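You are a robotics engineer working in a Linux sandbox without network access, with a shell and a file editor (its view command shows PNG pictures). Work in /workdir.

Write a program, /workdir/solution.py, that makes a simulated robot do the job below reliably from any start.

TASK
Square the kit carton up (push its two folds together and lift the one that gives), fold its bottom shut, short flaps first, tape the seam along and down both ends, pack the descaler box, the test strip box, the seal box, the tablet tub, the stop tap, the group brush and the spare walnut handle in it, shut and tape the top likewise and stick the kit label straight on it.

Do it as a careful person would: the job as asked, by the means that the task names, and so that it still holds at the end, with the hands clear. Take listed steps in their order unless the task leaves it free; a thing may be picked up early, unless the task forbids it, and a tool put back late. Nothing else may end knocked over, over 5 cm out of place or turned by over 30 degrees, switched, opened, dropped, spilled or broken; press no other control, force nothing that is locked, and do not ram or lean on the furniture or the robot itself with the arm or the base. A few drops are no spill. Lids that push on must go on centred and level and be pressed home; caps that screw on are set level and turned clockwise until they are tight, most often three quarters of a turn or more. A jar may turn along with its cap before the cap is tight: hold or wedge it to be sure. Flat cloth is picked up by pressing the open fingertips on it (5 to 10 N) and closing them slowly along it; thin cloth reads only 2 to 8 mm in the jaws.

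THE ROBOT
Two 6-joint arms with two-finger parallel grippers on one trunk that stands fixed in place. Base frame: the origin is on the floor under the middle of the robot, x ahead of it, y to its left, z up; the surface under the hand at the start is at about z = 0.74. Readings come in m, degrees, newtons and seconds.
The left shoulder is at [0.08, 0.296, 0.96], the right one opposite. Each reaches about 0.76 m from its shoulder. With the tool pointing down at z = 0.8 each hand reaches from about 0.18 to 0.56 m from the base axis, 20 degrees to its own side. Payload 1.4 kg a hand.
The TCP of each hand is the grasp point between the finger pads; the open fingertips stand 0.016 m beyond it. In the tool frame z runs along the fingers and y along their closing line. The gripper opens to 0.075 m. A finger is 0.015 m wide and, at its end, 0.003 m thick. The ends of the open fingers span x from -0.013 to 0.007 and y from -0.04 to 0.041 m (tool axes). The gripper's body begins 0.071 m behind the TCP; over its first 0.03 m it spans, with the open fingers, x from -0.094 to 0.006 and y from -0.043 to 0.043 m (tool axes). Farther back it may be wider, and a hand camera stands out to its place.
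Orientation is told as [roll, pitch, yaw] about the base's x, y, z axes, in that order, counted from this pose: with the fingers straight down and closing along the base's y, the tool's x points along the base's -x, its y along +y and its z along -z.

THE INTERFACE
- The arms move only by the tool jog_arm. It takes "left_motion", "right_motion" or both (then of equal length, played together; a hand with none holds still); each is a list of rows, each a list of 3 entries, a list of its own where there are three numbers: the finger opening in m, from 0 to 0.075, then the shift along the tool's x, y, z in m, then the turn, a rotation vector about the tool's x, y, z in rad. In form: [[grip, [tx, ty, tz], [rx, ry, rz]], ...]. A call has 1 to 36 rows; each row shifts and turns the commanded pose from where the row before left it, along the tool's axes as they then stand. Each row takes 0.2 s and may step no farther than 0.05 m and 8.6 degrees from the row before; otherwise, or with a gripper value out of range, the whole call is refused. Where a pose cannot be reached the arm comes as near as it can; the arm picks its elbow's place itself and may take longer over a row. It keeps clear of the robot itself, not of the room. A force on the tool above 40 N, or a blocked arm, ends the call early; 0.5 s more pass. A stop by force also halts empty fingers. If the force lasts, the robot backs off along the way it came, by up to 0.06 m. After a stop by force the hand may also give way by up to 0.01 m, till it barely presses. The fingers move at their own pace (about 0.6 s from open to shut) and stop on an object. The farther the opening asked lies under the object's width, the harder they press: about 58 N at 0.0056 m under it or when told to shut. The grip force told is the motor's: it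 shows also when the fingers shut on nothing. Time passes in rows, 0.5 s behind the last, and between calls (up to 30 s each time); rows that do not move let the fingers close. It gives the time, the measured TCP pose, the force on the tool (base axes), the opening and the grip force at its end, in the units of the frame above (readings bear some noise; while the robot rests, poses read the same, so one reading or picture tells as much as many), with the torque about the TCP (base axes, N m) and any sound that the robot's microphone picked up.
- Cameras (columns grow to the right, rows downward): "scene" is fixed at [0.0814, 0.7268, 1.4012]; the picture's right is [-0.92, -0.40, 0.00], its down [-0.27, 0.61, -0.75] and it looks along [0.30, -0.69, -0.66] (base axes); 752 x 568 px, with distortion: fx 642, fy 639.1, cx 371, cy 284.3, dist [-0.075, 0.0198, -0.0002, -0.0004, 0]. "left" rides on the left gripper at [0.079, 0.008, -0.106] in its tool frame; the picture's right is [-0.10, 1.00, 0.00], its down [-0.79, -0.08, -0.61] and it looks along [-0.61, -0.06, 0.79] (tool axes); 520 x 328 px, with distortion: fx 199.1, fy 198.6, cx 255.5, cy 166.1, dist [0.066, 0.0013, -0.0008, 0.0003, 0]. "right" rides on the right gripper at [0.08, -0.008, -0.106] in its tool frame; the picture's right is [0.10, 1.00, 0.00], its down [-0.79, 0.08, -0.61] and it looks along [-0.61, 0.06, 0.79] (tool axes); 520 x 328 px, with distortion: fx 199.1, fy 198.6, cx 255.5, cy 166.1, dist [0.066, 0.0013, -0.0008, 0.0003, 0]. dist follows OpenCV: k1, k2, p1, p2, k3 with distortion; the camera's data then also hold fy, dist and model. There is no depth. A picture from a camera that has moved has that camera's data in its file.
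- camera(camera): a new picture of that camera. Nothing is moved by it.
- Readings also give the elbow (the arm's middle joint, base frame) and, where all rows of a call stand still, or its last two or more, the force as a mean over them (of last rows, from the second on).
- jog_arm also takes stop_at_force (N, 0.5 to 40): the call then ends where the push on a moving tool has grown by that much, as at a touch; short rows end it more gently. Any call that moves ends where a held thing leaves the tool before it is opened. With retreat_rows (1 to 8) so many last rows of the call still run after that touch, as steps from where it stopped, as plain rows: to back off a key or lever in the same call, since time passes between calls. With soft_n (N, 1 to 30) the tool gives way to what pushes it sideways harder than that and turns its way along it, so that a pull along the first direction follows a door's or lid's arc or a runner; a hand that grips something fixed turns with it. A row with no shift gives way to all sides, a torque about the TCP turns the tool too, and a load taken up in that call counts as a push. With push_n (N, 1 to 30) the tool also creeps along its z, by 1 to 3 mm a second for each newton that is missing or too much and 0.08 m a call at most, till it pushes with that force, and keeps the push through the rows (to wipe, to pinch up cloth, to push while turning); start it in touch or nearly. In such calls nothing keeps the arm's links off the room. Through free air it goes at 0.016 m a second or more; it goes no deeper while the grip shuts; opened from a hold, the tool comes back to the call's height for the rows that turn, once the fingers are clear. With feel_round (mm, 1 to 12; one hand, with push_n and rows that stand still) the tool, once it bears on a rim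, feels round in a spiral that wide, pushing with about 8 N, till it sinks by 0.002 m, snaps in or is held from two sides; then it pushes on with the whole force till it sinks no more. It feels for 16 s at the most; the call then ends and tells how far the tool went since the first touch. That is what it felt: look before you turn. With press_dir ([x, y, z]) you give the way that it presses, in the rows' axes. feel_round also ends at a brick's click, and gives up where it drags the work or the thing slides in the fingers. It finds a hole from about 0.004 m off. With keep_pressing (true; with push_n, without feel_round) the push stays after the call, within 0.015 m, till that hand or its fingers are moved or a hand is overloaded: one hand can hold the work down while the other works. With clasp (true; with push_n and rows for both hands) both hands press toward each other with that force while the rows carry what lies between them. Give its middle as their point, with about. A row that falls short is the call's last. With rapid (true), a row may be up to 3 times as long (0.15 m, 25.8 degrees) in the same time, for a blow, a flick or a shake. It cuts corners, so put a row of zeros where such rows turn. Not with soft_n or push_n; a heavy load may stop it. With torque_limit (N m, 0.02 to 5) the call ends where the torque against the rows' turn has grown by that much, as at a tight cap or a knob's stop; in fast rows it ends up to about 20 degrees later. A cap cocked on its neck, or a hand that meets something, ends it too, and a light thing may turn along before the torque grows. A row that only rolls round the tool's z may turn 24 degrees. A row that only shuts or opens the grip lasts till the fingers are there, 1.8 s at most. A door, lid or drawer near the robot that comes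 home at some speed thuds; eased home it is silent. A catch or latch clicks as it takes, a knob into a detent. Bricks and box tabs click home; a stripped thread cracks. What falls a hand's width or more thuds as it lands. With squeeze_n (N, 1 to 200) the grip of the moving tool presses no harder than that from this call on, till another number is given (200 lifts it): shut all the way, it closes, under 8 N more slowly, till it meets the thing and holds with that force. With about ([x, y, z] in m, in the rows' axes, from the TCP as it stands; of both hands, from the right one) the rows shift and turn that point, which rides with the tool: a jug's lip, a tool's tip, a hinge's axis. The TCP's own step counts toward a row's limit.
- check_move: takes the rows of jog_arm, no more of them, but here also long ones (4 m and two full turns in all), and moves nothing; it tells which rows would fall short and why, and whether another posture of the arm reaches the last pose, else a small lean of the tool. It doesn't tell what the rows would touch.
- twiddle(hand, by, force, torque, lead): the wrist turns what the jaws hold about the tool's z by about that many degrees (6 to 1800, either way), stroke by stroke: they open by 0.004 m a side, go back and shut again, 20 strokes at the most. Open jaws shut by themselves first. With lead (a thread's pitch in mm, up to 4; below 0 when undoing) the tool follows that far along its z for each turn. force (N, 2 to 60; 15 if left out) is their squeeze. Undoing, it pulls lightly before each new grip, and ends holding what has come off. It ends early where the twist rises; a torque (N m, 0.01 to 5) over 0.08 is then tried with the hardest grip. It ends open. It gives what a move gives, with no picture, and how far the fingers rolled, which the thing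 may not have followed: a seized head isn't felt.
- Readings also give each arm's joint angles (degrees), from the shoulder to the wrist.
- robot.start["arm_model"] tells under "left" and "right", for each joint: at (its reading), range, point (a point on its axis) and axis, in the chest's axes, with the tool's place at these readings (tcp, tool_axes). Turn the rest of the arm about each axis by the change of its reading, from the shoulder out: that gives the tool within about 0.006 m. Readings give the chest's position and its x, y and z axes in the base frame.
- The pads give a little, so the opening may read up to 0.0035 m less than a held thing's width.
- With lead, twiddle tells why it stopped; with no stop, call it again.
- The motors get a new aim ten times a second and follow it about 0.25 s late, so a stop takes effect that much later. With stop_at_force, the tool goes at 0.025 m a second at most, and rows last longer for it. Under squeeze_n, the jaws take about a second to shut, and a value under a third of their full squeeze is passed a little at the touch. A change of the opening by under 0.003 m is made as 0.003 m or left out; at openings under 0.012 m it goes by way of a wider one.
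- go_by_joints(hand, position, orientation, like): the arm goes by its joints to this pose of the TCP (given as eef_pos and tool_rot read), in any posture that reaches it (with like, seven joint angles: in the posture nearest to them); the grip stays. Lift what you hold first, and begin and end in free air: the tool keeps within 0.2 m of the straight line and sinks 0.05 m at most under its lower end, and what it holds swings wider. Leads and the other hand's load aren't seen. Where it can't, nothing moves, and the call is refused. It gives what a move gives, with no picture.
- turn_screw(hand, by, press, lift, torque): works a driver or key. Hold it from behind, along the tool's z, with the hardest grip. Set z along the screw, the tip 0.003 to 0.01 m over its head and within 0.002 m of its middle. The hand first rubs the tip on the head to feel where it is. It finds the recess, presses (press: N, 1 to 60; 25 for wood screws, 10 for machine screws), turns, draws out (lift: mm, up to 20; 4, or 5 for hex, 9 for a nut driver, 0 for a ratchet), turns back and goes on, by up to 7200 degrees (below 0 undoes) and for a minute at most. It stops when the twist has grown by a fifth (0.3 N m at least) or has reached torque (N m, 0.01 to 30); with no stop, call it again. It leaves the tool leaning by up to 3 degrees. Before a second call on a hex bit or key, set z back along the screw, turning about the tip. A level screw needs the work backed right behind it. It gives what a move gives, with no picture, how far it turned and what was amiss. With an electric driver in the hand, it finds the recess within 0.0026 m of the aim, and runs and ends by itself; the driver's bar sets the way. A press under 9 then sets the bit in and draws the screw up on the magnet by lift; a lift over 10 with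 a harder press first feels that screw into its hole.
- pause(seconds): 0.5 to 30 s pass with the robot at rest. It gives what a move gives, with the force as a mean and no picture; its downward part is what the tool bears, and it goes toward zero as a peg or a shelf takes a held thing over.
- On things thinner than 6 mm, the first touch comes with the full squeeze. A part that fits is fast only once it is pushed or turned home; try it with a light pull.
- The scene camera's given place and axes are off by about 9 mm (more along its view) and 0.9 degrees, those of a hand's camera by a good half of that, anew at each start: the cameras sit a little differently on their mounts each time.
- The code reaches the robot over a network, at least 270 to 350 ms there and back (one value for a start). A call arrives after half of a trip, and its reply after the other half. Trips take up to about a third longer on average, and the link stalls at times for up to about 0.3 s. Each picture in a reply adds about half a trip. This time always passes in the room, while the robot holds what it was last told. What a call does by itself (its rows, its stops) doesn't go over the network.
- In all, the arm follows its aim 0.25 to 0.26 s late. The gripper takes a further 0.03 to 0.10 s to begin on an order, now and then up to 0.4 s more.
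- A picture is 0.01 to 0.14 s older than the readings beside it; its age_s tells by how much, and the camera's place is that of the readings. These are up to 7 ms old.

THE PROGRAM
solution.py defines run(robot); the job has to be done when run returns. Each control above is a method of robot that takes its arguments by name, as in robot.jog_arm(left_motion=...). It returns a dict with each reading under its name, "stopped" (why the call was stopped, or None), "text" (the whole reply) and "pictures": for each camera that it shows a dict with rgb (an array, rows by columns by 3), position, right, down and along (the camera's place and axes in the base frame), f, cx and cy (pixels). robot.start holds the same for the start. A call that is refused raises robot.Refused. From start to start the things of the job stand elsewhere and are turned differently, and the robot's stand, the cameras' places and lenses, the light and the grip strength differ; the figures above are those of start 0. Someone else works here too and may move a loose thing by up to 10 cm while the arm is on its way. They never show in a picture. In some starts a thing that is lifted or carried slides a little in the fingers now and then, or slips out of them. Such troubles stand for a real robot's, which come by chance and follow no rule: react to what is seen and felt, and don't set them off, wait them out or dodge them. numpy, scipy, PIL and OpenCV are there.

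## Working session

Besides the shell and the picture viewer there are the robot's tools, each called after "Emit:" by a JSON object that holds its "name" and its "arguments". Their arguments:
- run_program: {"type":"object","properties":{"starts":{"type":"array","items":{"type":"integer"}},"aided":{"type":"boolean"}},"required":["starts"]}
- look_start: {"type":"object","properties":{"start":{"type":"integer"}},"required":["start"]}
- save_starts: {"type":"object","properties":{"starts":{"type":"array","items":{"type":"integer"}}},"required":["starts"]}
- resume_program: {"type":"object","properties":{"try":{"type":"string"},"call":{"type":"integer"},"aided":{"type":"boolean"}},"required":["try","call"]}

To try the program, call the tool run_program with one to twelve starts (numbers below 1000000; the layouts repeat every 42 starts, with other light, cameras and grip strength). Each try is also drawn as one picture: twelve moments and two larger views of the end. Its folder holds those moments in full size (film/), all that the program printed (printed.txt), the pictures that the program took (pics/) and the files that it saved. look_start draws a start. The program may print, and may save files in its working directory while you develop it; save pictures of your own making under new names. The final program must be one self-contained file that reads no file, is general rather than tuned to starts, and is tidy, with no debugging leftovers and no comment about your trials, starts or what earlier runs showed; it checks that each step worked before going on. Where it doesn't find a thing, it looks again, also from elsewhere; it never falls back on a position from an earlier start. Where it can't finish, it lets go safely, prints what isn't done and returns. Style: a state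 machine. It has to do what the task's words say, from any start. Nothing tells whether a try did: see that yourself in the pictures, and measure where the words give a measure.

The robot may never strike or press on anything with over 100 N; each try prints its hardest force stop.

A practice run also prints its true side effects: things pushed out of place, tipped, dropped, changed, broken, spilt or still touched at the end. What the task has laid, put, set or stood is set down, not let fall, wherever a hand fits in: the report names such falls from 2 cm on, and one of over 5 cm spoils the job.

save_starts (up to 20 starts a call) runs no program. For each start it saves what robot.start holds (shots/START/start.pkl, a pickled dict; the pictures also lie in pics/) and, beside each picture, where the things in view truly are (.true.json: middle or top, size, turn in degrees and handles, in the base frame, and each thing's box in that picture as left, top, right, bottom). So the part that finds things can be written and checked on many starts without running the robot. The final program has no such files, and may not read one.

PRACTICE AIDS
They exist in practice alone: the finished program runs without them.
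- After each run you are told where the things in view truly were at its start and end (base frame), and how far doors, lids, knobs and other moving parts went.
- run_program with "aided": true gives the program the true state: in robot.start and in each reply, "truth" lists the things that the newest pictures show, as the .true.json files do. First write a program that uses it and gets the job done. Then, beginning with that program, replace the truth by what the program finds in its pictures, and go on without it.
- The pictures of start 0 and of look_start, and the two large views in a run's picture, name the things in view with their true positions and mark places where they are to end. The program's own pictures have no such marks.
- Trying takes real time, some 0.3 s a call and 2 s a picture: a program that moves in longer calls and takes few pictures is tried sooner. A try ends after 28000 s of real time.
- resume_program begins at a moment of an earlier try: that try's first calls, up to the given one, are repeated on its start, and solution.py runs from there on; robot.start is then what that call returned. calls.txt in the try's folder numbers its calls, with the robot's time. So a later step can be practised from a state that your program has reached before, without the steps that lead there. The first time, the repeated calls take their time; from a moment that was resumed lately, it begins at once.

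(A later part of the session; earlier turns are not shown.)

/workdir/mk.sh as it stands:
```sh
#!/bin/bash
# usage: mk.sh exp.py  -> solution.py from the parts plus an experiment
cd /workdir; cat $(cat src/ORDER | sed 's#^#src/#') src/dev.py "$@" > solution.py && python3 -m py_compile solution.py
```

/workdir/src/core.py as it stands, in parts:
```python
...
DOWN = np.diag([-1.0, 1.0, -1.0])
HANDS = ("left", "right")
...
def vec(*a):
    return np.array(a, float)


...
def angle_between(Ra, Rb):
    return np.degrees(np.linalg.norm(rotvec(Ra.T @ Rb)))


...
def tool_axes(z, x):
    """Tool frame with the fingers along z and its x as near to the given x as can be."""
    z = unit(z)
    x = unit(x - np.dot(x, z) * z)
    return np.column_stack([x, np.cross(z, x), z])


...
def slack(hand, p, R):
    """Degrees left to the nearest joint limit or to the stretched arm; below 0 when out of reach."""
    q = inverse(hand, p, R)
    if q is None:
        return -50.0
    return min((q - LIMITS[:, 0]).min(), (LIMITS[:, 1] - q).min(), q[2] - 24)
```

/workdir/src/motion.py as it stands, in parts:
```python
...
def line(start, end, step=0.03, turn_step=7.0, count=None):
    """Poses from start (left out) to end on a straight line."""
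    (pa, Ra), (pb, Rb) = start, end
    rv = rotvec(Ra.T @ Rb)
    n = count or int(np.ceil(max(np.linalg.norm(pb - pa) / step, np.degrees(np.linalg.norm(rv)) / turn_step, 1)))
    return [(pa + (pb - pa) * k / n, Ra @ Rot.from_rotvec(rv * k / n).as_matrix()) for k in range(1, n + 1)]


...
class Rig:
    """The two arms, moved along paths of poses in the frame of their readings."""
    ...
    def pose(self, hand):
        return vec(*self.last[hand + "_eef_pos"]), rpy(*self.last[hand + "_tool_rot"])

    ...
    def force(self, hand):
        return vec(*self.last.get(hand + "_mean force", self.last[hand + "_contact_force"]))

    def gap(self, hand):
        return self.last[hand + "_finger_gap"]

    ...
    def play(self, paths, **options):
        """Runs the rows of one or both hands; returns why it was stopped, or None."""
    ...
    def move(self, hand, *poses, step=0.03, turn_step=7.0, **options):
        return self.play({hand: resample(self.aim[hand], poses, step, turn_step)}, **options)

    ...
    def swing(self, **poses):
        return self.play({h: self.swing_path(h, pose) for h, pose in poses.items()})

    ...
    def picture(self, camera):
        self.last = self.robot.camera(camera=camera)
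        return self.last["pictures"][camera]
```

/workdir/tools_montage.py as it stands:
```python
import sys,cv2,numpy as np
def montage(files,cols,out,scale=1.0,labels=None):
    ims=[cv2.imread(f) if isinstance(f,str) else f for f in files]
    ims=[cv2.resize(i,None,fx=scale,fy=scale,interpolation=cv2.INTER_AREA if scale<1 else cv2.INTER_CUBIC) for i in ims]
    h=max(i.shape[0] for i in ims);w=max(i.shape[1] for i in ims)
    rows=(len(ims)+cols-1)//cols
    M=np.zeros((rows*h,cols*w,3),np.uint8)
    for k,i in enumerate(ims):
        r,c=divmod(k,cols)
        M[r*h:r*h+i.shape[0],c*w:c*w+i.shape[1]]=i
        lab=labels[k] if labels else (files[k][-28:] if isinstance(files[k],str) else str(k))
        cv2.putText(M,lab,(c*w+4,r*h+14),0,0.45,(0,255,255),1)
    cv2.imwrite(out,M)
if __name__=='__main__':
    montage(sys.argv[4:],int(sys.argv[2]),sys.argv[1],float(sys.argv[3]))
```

View /workdir/tmp/m1.png

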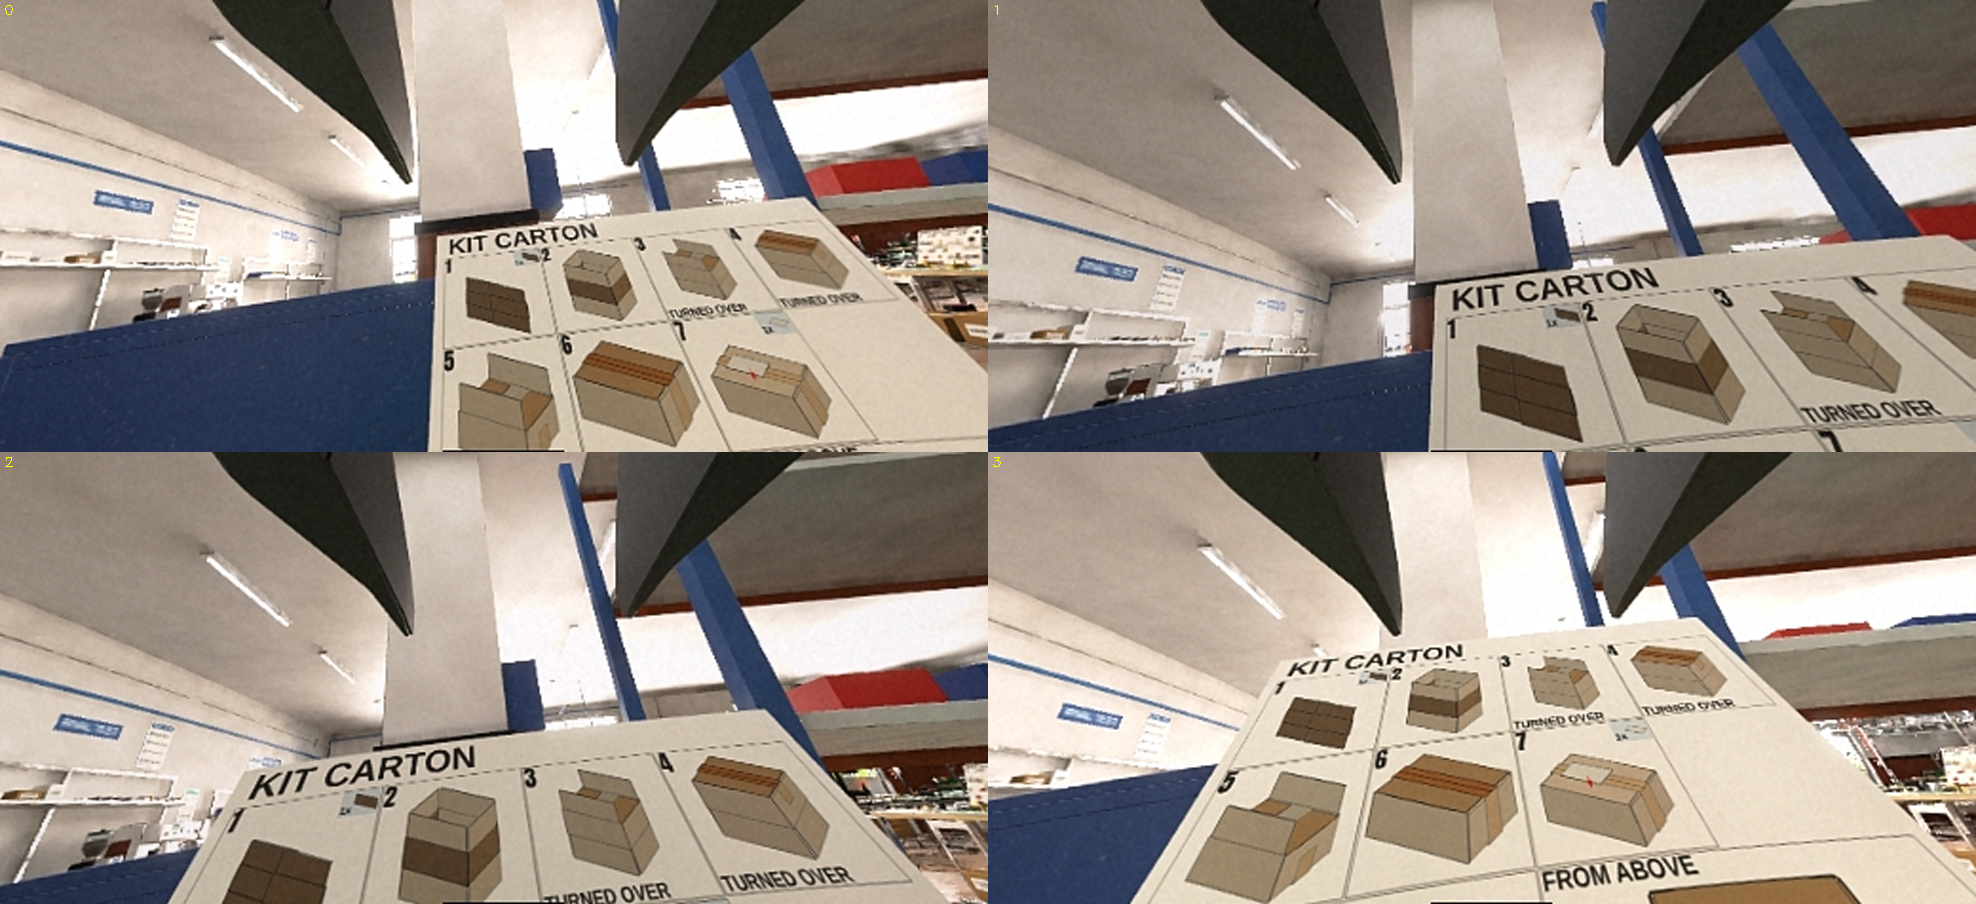

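View /workdir/tmp/m2.png

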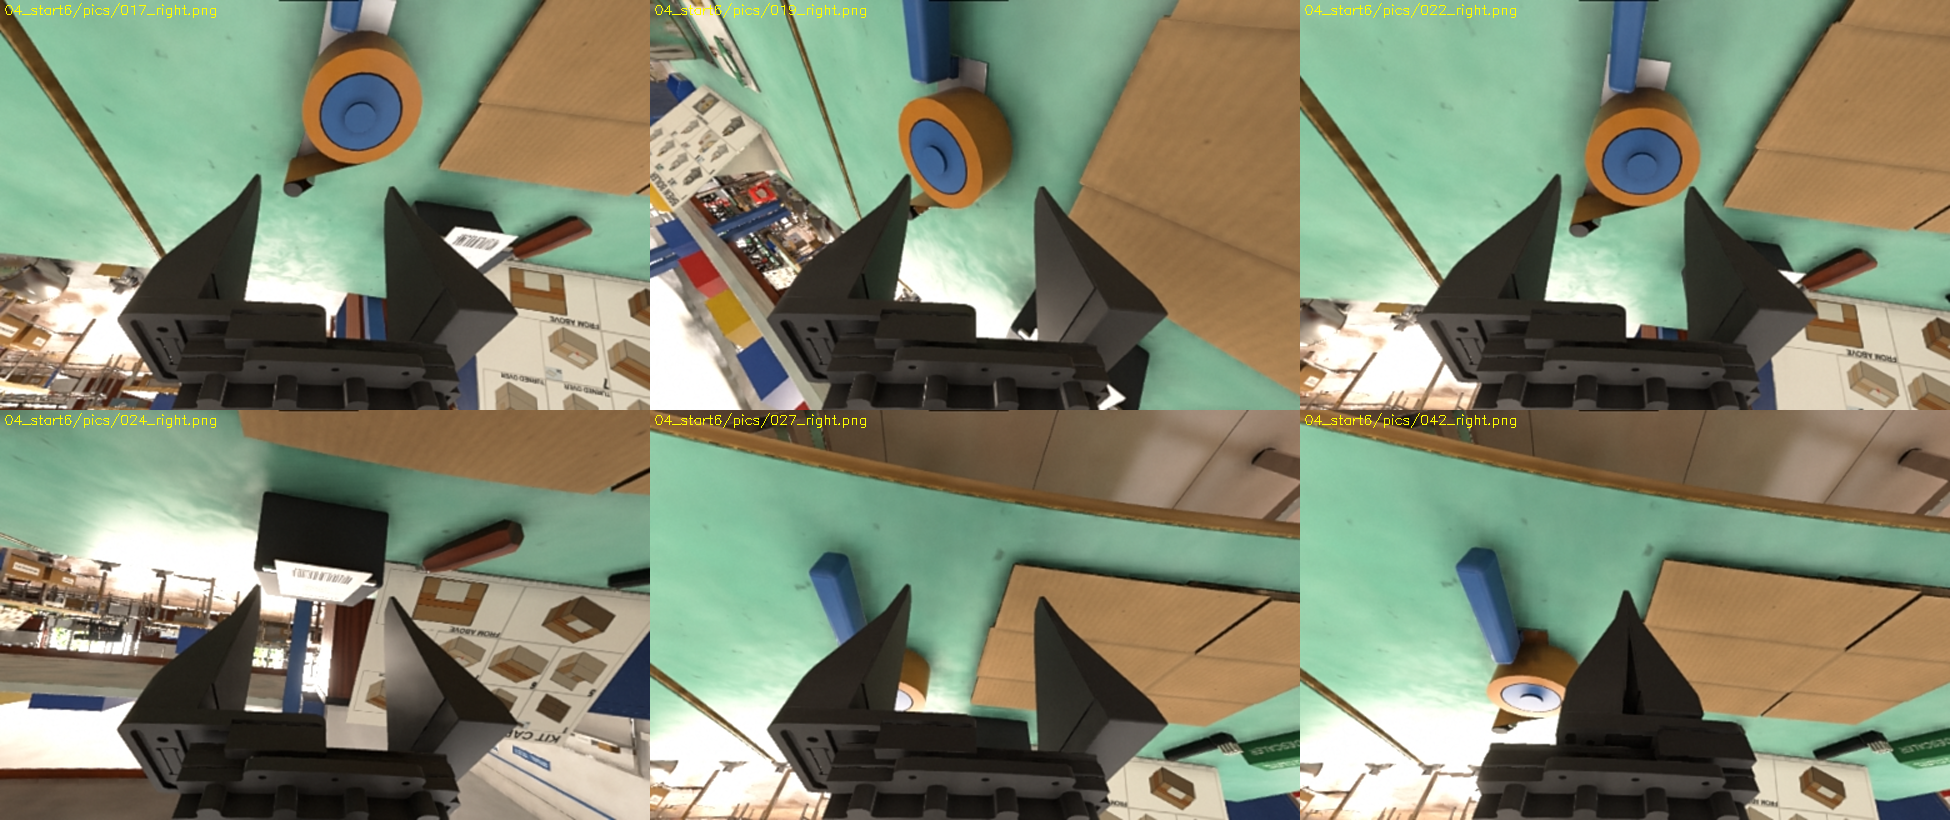

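```bash
cd /workdir; python3 - <<'E'
import cv2,glob,json,numpy as np
from tools_montage import montage
ims=[];labs=[]
for s in [3,4,5,6,14,15,16,11]:
    im=cv2.imread(f'shots/{s}/pics/000_scene.png')
    hsv=cv2.cvtColor(im,cv2.COLOR_BGR2HSV)
    m=((hsv[...,0]>8)&(hsv[...,0]<22)&(hsv[...,1]>185)&(hsv[...,2]>90)).astype(np.uint8)
    m=cv2.morphologyEx(m,cv2.MORPH_OPEN,np.ones((3,3)))
    n,l,st,c=cv2.connectedComponentsWithStats(m)
    k=1+np.argmax(st[1:,4]);x,y=c[k].astype(int)
    P=cv2.copyMakeBorder(im,120,120,120,120,0)
    ims.append(P[y+120-70:y+120+70,x+120-95:x+120+95]);labs.append(str(s))
    T=[t for c in('scene','right') for t in json.load(open(f'shots/{s}/pics/000_{c}.true.json'))['things'] if 'gun' in t['name'] or 'feeder' in t['name']]
    print(s,T)
montage(ims,4,'tmp/m1.png',2.6,labs)
a=cv2.imread('runs/004_start6/pics/017_right.png')[0:180,200:360]
b=cv2.imread('runs/004_start6/pics/022_right.png')[20:200,190:350]
c=cv2.rotate(cv2.imread('runs/004_start6/pics/024_right.png')[50:230,170:330],cv2.ROTATE_180)
d=cv2.rotate(cv2.imread('runs/004_start6/pics/024_right.png')[100:280,310:470],cv2.ROTATE_180)
montage([a,b,c,d],4,'tmp/m2.png',3)
E
```

```text
3 []
4 []
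5 []
6 [{'name': 'blue tape gun', 'centre': [0.493, -0.396, 0.769], 'size': [0.307, 0.125, 0.058], 'yaw': 2.0, 'tilt': 0, 'foot_top_z': [0.74, 0.798], 'handles': [[0.401, -0.417, 0.769]], 'box': [361, 18, 519, 93]}, {'name': 'blue tape gun', 'centre': [0.493, -0.396, 0.769], 'size': [0.307, 0.125, 0.058], 'yaw': 2.0, 'tilt': 0, 'foot_top_z': [0.74, 0.798], 'handles': [[0.401, -0.417, 0.769]], 'box': [235, 98, 294, 215]}]
14 []
15 []Traceback (most recent call last):
  File "<stdin>", line 10, in <module>
    return _wrapfunc(a, 'argmax', axis=axis, out=out, **kwds)
    return bound(*args, **kwds)
ValueError: attempt to get argmax of an empty sequence
```

View /workdir/tmp/m1.png

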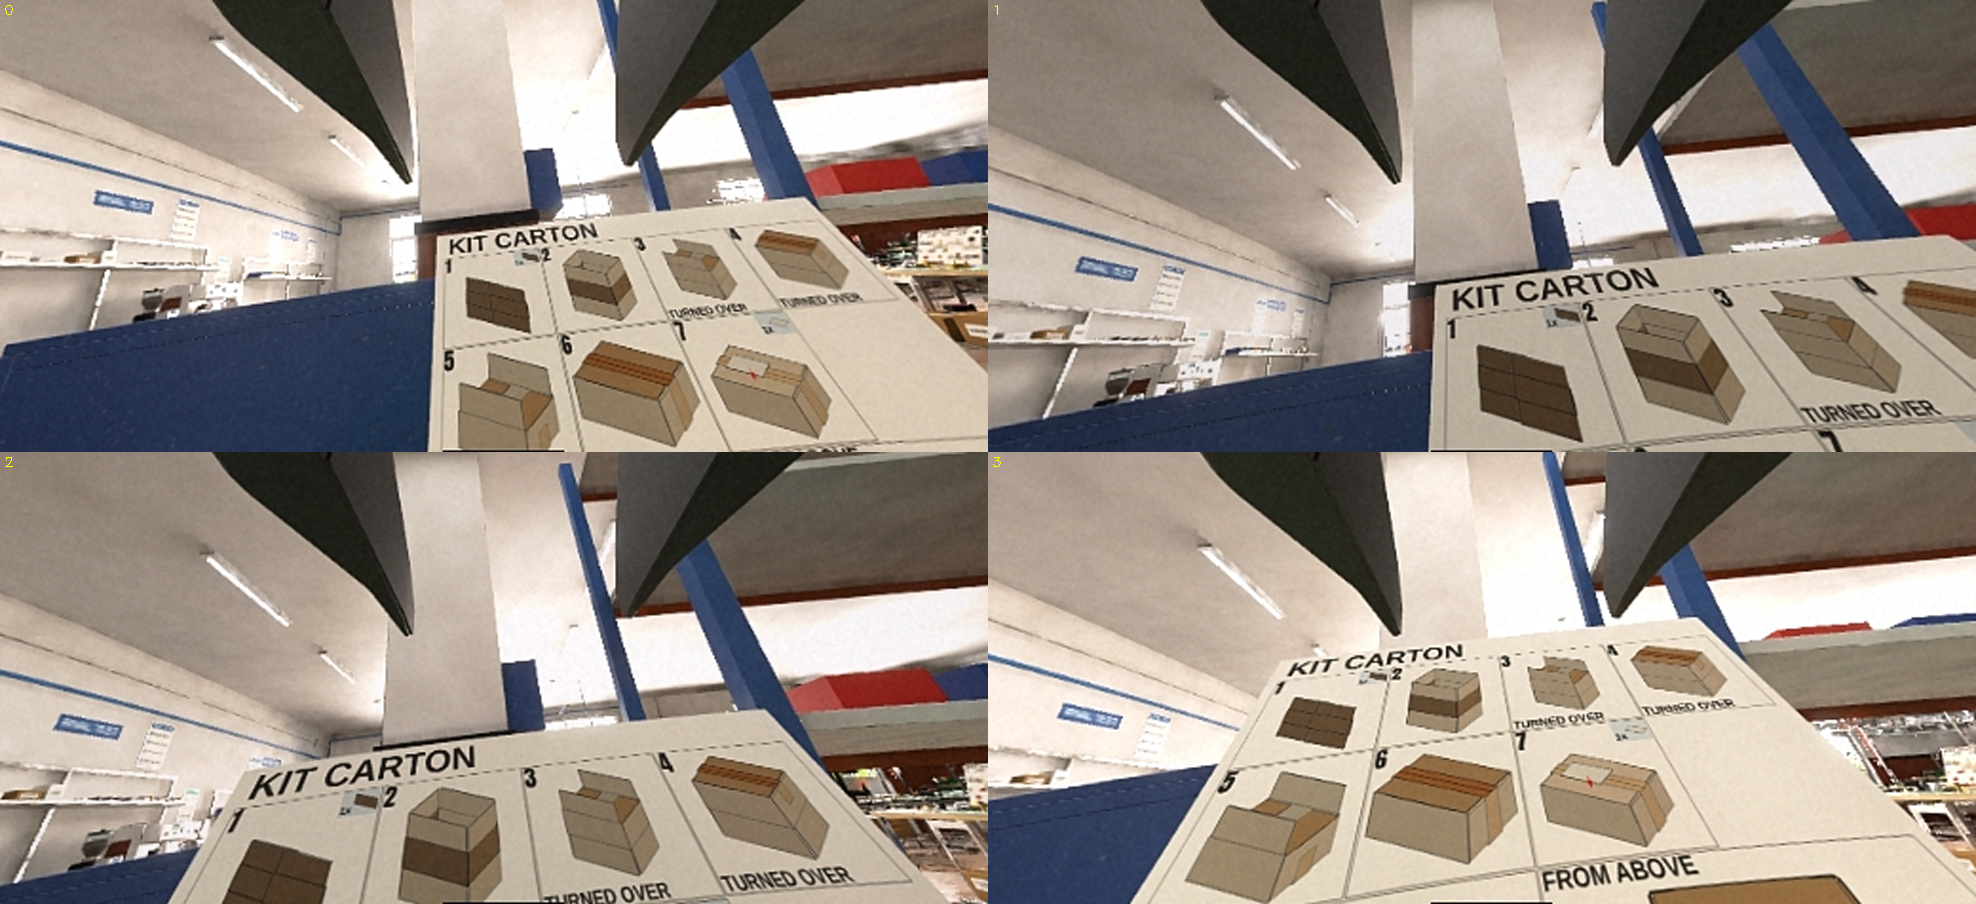

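View /workdir/tmp/m2.png

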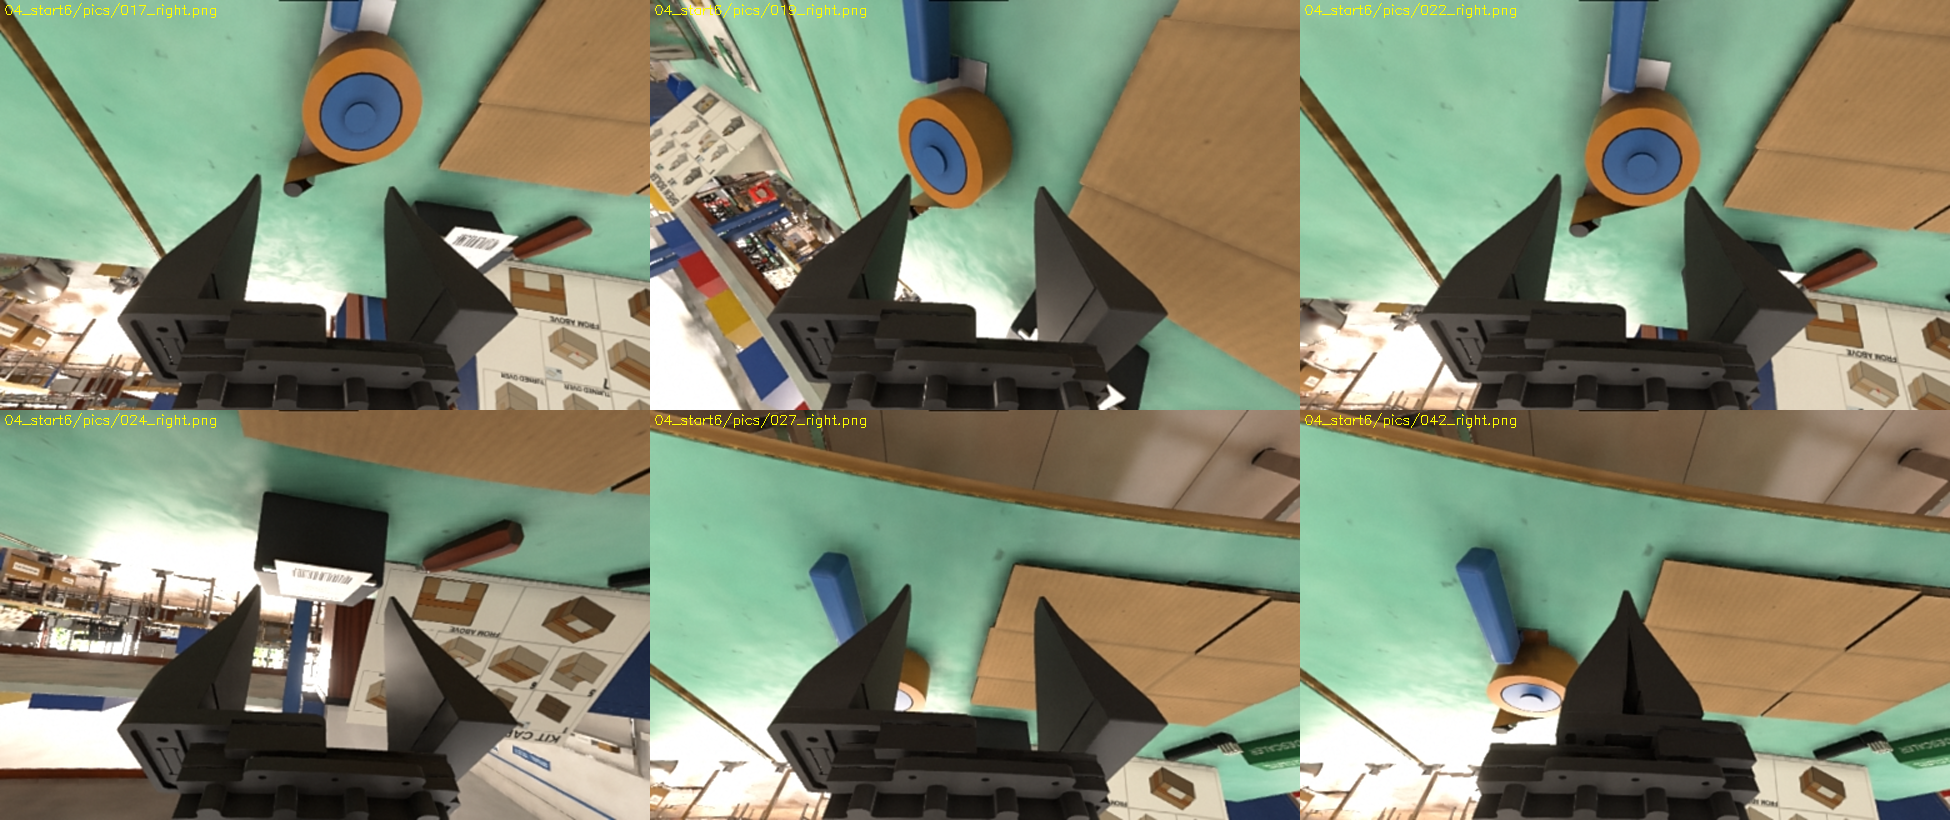

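```bash
cd /workdir; python3 - <<'E'
import cv2,glob,json,numpy as np
from tools_montage import montage
ims=[];labs=[]
for s,(x,y) in {3:(545,375),4:(370,115),5:(520,415),6:(425,62)}.items():
    im=cv2.imread(f'shots/{s}/pics/000_scene.png')
    P=cv2.copyMakeBorder(im,120,120,120,120,0)
    ims.append(P[y+120-65:y+120+65,x+120-80:x+120+80]);labs.append(str(s))
a=cv2.imread('runs/004_start6/pics/017_right.png')[35:165,200:360]
b=cv2.imread('runs/004_start6/pics/022_right.png')[70:200,190:350]
c=cv2.rotate(cv2.imread('runs/004_start6/pics/024_right.png')[50:180,170:330],cv2.ROTATE_180)
d=cv2.rotate(cv2.imread('runs/004_start6/pics/024_right.png')[110:240,310:470],cv2.ROTATE_180)
montage(ims+[a,b,c,d],4,'tmp/m3.png',3)
E
```

```text
(no output)
```

View /workdir/tmp/m3.png

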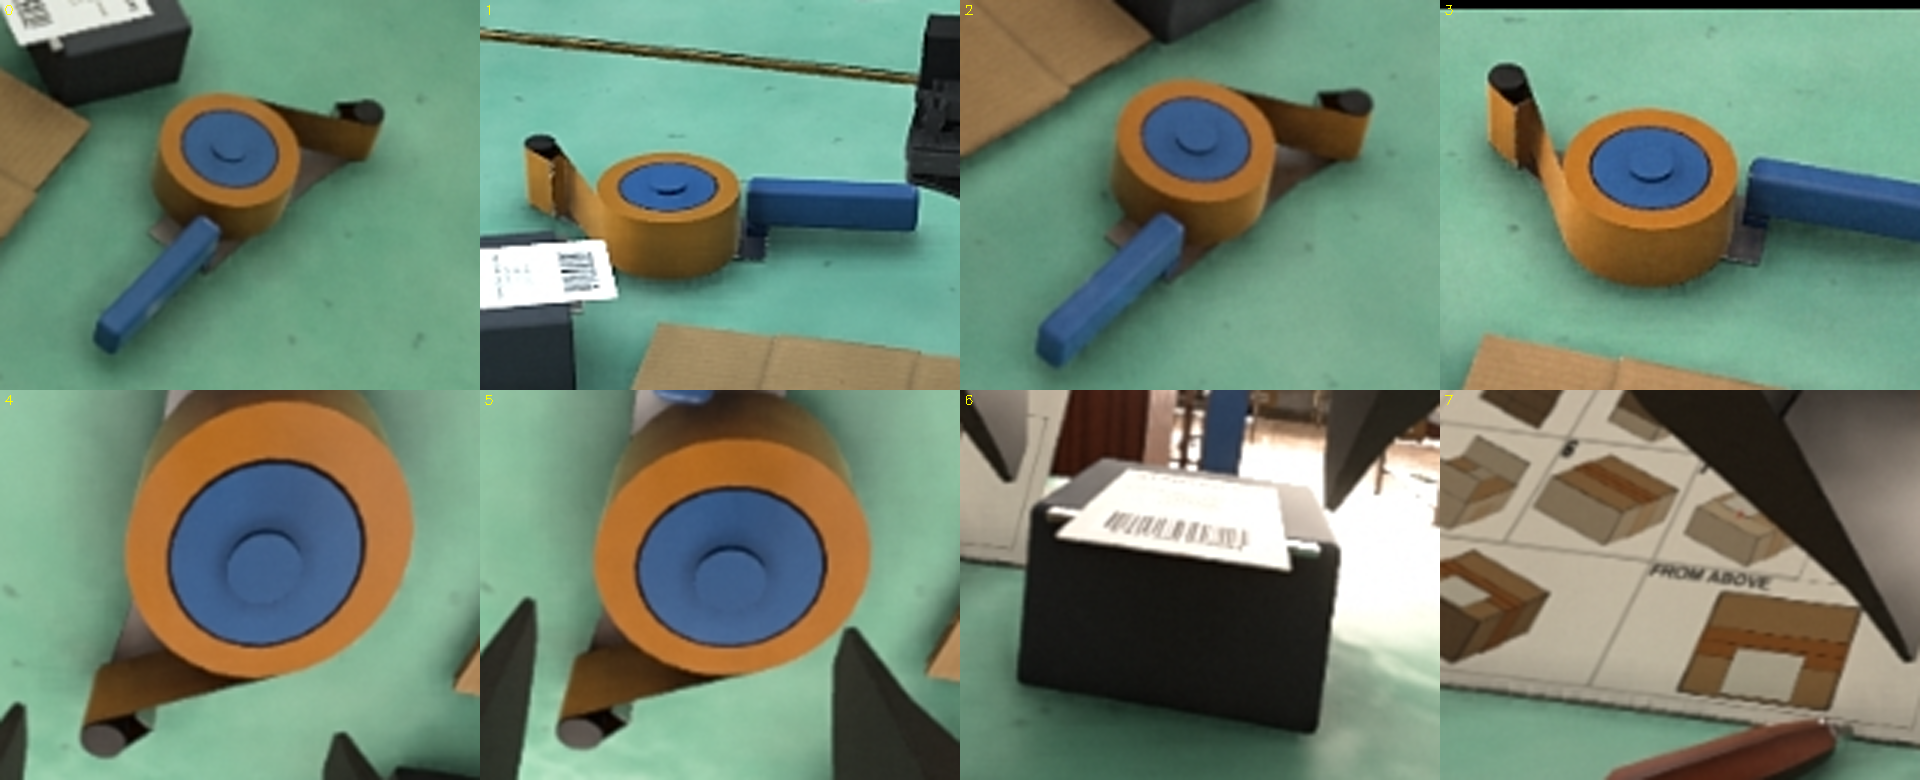

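```bash
cd /workdir; cat > src/dev.py <<'E'


import builtins, sys, pickle
_log = open("log.txt", "w", buffering=1)
def print(*a, **k):
    builtins.print(*a, **k, file=_log)
def euler(R):
    return Rot.from_matrix(R @ DOWN).as_euler("xyz", degrees=True)
def show(rig, tag="", hands=HANDS):
    s=f"{rig.last['time_s']:.1f} {tag}"
    for h in hands:
        p,R=rig.pose(h);a,A=rig.aim[h]
        s+=f" | {h[0]} {p.round(3)} off{((p-a)*1000).round(0).astype(int)} {angle_between(R,A):.0f}d F{rig.force(h).round(0).astype(int)} g{rig.gap(h)*1000:.0f}"
    print(s,rig.last['stopped'] or "",*[f"{k}={v}" for k,v in rig.last.items() if 'sound' in k or 'heard' in k])
def truth(rig):
    return {t['name']:t for t in rig.last.get('truth',[])}
def parts(rig):
    T=truth(rig);s="   "
    if 'kit carton' in T: t=T['kit carton'];s+=f"C{t['centre']} y{t['yaw']:.0f} t{t['tilt']:.0f} "
    for n in sorted(T):
        if 'now' in T[n]: s+="".join(w[0] for w in n.split()[2:]).replace('f','F',1 if 'front' in n else 0).rstrip('f')+f"={T[n]['now']:.0f} "
    print(s)
np.set_printoptions(suppress=True,linewidth=200,precision=4)
E
cat > exp/e2.py <<'E'
def run(robot):
    rig=Rig(robot)
    c=vec(*truth(rig)['kit carton']['centre']);c[2]=0.74
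    u=-Y
    lf=c-0.12*u; hinge=c+0.12*u+0.004*Z
    def tool(tip,tilt,side):
        z=-np.cos(np.radians(tilt))*Z+side*np.sin(np.radians(tilt))*u
        R=tool_axes(z,-X);return tip-0.016*z,R
    rig.grip={h:0.0 for h in HANDS}
    dx=0.025*X
    L0=lf-0.014*u+dx;R0=hinge+0.185*u-0.004*Z+dx
    rig.swing(left=tool(L0+0.07*Z,25,1),right=tool(R0+0.07*Z,20,-1));show(rig)
    rig.play({'left':line(rig.aim['left'],tool(L0+0.0*Z,25,1),count=8),'right':line(rig.aim['right'],tool(R0+0.0*Z,20,-1),count=8)});show(rig);parts(rig)
    rig.picture('left');rig.picture('right')
    L1=lf+0.002*u+dx;R1=hinge+0.165*u-0.004*Z+dx
    rig.play({'left':line(rig.aim['left'],tool(L1,25,1),count=5),'right':line(rig.aim['right'],tool(R1,20,-1),count=5)});show(rig);parts(rig)
    rig.picture('scene')
    th0=2
    for th1 in [10,20,35,50,70,90,105,120]:
        P={'left':[],'right':[]}
        for th in np.arange(th0+2,th1+.1,2):
            f=hinge+0.168*(np.cos(np.radians(th))*u+np.sin(np.radians(th))*Z)
            P['right'].append(tool(f-0.010*Z-0.003*u+dx,20+th*0.2,-1))
            P['left'].append(tool(L1,np.interp(th,[0,60,120],[25,25,57]),1))
        print(min(slack(h,*p) for h in P for p in P[h]))
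        rig.play(P);show(rig,str(th1));parts(rig);th0=th1
        if th1 in(35,90,120): rig.picture('scene')
    p,R=rig.aim['right']
    rig.move('right',(p+0.16*u+0.03*Z,R),step=0.01);show(rig);parts(rig)
    rig.last=robot.pause(seconds=5);parts(rig)
    rig.picture('scene')
    print(rig.last['truth'])
E
./mk.sh exp/e2.py
```

```text
(no output)
```

Emit:
{"name": "run_program", "arguments": {"starts": [6], "aided": true}}

```text
start 6: the program ran to its end; ended at 40 s after 20 calls; force stops 0; side effects: wk carton left is still touched; wk seals is still touched; picture: runs/005_start6/film.png
truly, at the start (base frame, m): kit carton middle [0.465, 0.025, 0.742], turned -90.0 degrees; descaler box middle [0.628, 0.293, 0.757], turned -19.0 degrees; kit carton inside top [0.42, 0.025, 0.828], turned -90.0 degrees; test strip box middle [0.329, 0.345, 0.751], turned -60.0 degrees; seal box middle [0.475, 0.264, 0.753], turned 76.0 degrees; tablet tub middle [0.507, 0.365, 0.759], turned 149.0 degrees; stop tap middle [0.431, 0.173, 0.758], turned -6.0 degrees; group brush middle [0.683, 0.19, 0.755], turned 168.0 degrees; spare walnut handle middle [0.71, -0.046, 0.754], turned -17.0 degrees; kit label middle [0.695, -0.2, 0.815], turned -90.0 degrees; blue tape gun middle [0.493, -0.396, 0.769], turned 2.0 degrees; kit carton right bottom flap middle [0.375, -0.18, 0.745], turned to -0.0 degrees (shut 90.0, open 0.0); kit carton back bottom flap middle [0.371, -0.145, 0.752], turned to 0.0 degrees (shut 90.0, open 0.0); kit carton right wall middle [0.465, -0.18, 0.745], turned to 2.0 degrees (shut 90.0, open 0.0); kit carton back wall middle [0.465, -0.145, 0.752], turned to 178.0 degrees (shut 90.0, open 0.0)
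truly, at the end (base frame, m): kit carton middle [0.485, 0.025, 0.746], turned -90.0 degrees; descaler box middle [0.628, 0.293, 0.757], turned -19.0 degrees; kit carton inside top [0.441, 0.022, 0.833], turned -90.0 degrees; test strip box middle [0.329, 0.345, 0.751], turned -60.0 degrees; seal box middle [0.475, 0.25, 0.753], turned 75.0 degrees; tablet tub middle [0.507, 0.365, 0.759], turned 149.0 degrees; stop tap middle [0.428, 0.195, 0.758], turned -1.0 degrees; group brush middle [0.684, 0.191, 0.755], turned 167.0 degrees; spare walnut handle middle [0.711, -0.046, 0.754], turned -16.0 degrees; kit label middle [0.695, -0.2, 0.815], turned -90.0 degrees; kit carton left wall middle [0.486, 0.077, 0.803], turned to 37.6 degrees (shut 90.0, open 0.0); kit carton back wall middle [0.485, -0.114, 0.849], turned to 142.4 degrees (shut 90.0, open 0.0); kit carton left top flap middle [0.576, 0.076, 0.803], turned to 1.1 degrees (shut 90.0, open 0.0); kit carton right wall middle [0.485, -0.166, 0.792], turned to 37.6 degrees (shut 90.0, open 0.0); kit carton back bottom flap middle [0.391, -0.113, 0.849], turned to 0.0 degrees (shut 90.0, open 0.0); kit carton back top flap middle [0.579, -0.114, 0.849], turned to 0.0 degrees (shut 90.0, open 0.0)
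truly, parts that move: kit carton right bottom flap turns from 90 (shut) to 0 (open) degrees: -0 at the start, -0 to -0 on the way, -0 at the end; kit carton back bottom flap turns from 90 (shut) to 0 (open) degrees: 0 at the start, 0 to 0 on the way, 0 at the end; kit carton right wall turns from 90 (shut) to 0 (open) degrees: 2 at the start, 2 to 103.3 on the way, 37.6 at the end; kit carton back wall turns from 90 (shut) to 0 (open) degrees: 178 at the start, 81.7 to 178 on the way, 142.4 at the end; kit carton left wall turns from 90 (shut) to 0 (open) degrees: 2 at the start, 2 to 103.3 on the way, 37.6 at the end; kit carton left top flap turns from 90 (shut) to 0 (open) degrees: 0 at the start, 0 to 1.4 on the way, 1.1 at the end; kit carton left bottom flap turns from 90 (shut) to 0 (open) degrees: 0 at the start, 0 to 0 on the way, 0 at the end; kit carton front top flap turns from 90 (shut) to 0 (open) degrees: 0 at the start, 0 to 1.2 on the way, 1.2 at the end
```

```bash
cd /workdir; cat > v.sh <<'E'
#!/bin/bash
# v.sh out cols scale glob...   montage from the newest run (or $R)
R=${R:-$(ls -d /workdir/runs/* | sort -V | tail -1)}; o=$1; c=$2; s=$3; shift 3
cd $R; python3 /workdir/tools_montage.py /workdir/tmp/$o.png $c $s $(for g in "$@"; do ls $g; done)
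E
cat > l.sh <<'E'
#!/bin/bash
R=${R:-$(ls -d /workdir/runs/* | sort -V | tail -1)}; cut -c1-${W:-220} $R/log.txt; cat $R/printed.txt | tail -20
E
chmod +x v.sh l.sh; ./l.sh; ./v.sh a 2 0.9 'pics/0[0-9][1-9]_scene.png' 'pics/0[1-9]0_scene.png'
```

```text
3.3  | l [0.489 0.166 0.826] off[-1  0  1] 0d F[-6  0  1] g0 | r [ 0.491 -0.287  0.828] off[ 1 -2  3] 0d F[ 2 -1  0] g0 
5.8  | l [0.49  0.166 0.758] off[0 0 3] 0d F[0 0 2] g0 | r [ 0.49  -0.286  0.758] off[ 0 -1  3] 0d F[-3  1  1] g0 
   C[0.465, 0.025, 0.742] y-90 t0 bw=178 lb=0 lt=0 lw=2 rw=2 
8.7  | l [0.49  0.152 0.758] off[0 2 3] 0d F[-1  1  1] g0 | r [ 0.491 -0.276  0.758] off[  1 -10   3] 1d F[ 7 -3  0] g0 
   C[0.466, 0.024, 0.742] y-90 t0 bw=178 lb=0 lt=0 lw=2 rw=2 
32.734658871030575
10.9 10 | l [0.49  0.152 0.758] off[0 2 3] 0d F[-1  0  1] g0 | r [ 0.488 -0.269  0.771] off[-2 -6 -7] 1d F[ 6 -2 -3] g0 
   C[0.465, 0.024, 0.745] y-91 t2 bt=0 bw=178 lb=0 lt=0 lw=2 rw=2 
28.68910324384717
12.8 20 | l [0.49  0.152 0.758] off[0 2 3] 0d F[-2  0  2] g0 | r [ 0.488 -0.268  0.798] off[ -2 -12  -9] 3d F[ 0 -2 -2] g0 
   C[0.465, 0.025, 0.753] y-91 t5 bw=178 Ft=0 lb=0 lt=0 lw=2 rw=2 
23.812925164511796
15.1 35 | l [0.49  0.152 0.758] off[0 3 3] 0d F[-2  1  1] g0 | r [ 0.492 -0.262  0.833] off[  2 -24  -9] 4d F[ 2 -4  0] g0 
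   C[0.466, 0.026, 0.763] y-90 t10 bw=178 Ft=0 lb=0 lt=0 lw=2 rw=2 
20.25145282848746
17.8 50 | l [0.49  0.154 0.758] off[0 4 3] 1d F[-2  2  3] g0 | r [ 0.498 -0.252  0.866] off[  8 -42  -8] 7d F[ 0 -9  1] g0 
   C[0.467, 0.029, 0.773] y-89 t15 bt=0 bw=178 Ft=0 lb=0 lt=0 lw=2 rw=2 
19.038360435918122
20.7 70 | l [0.492 0.171 0.758] off[ 2 20  4] 4d F[0 6 3] g0 | r [ 0.503 -0.223  0.898] off[ 13 -65  -7] 12d F[  3 -14   6] g0 
   C[0.47, 0.05, 0.783] y-88 t20 bw=178 Ft=-0 lb=0 lt=0 lw=2 rb=-0 rw=2 
19.50870901232105
23.6 90 | l [0.494 0.186 0.758] off[ 4 32  6] 6d F[-2  9  4] g0 | r [ 0.532 -0.198  0.917] off[ 42 -96   2] 19d F[ -5 -19   7] g0 
   C[0.484, 0.065, 0.79] y-84 t24 bw=178 Ft=-0 lb=0 lt=0 lw=2 rb=-0 rw=2 
24.244050796313758
26.4 105 | l [0.496 0.184 0.758] off[ 6 29  7] 5d F[-6  8  8] g0 | r [ 0.5  -0.06  0.91] off[10  2  1] 6d F[2 2 1] g0 
   C[0.48, 0.052, 0.751] y-92 t4 bw=82 lb=0 lt=0 lw=98 rb=-0 rw=98 
30.84866162579692
28.8 120 | l [0.5   0.176 0.762] off[10 20 13] 3d F[-7  5  7] g0 | r [ 0.494 -0.052  0.893] off[  4 -30   1] 4d F[ 2 -8  3] g0 
   C[0.483, 0.045, 0.78] y-92 t15 Ft=1 lb=0 lt=1 lw=103 rb=-0 rw=103 
33.6  | l [0.498 0.164 0.763] off[ 8  8 14] 2d F[-2  2  3] g0 | r [ 0.49  -0.182  0.917] off[ 0 -1 -6] 1d F[-1  0 -1] g0 
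   C[0.485, 0.028, 0.745] y-90 t1 bb=0 bt=0 bw=138 lb=0 lt=1 lw=42 rw=42 
   C[0.485, 0.025, 0.746] y-90 t2 bb=0 bt=0 bw=142 lb=0 lt=1 lw=38 rw=38 
[{'name': 'kit carton', 'centre': [0.485, 0.025, 0.746], 'size': [0.24, 0.101, 0.004], 'yaw': -90.0, 'tilt': 2, 'foot_top_z': [0.74, 0.752]}, {'name': 'descaler box', 'centre': [0.628, 0.293, 0.757], 'size': [0.095, 0.04
```

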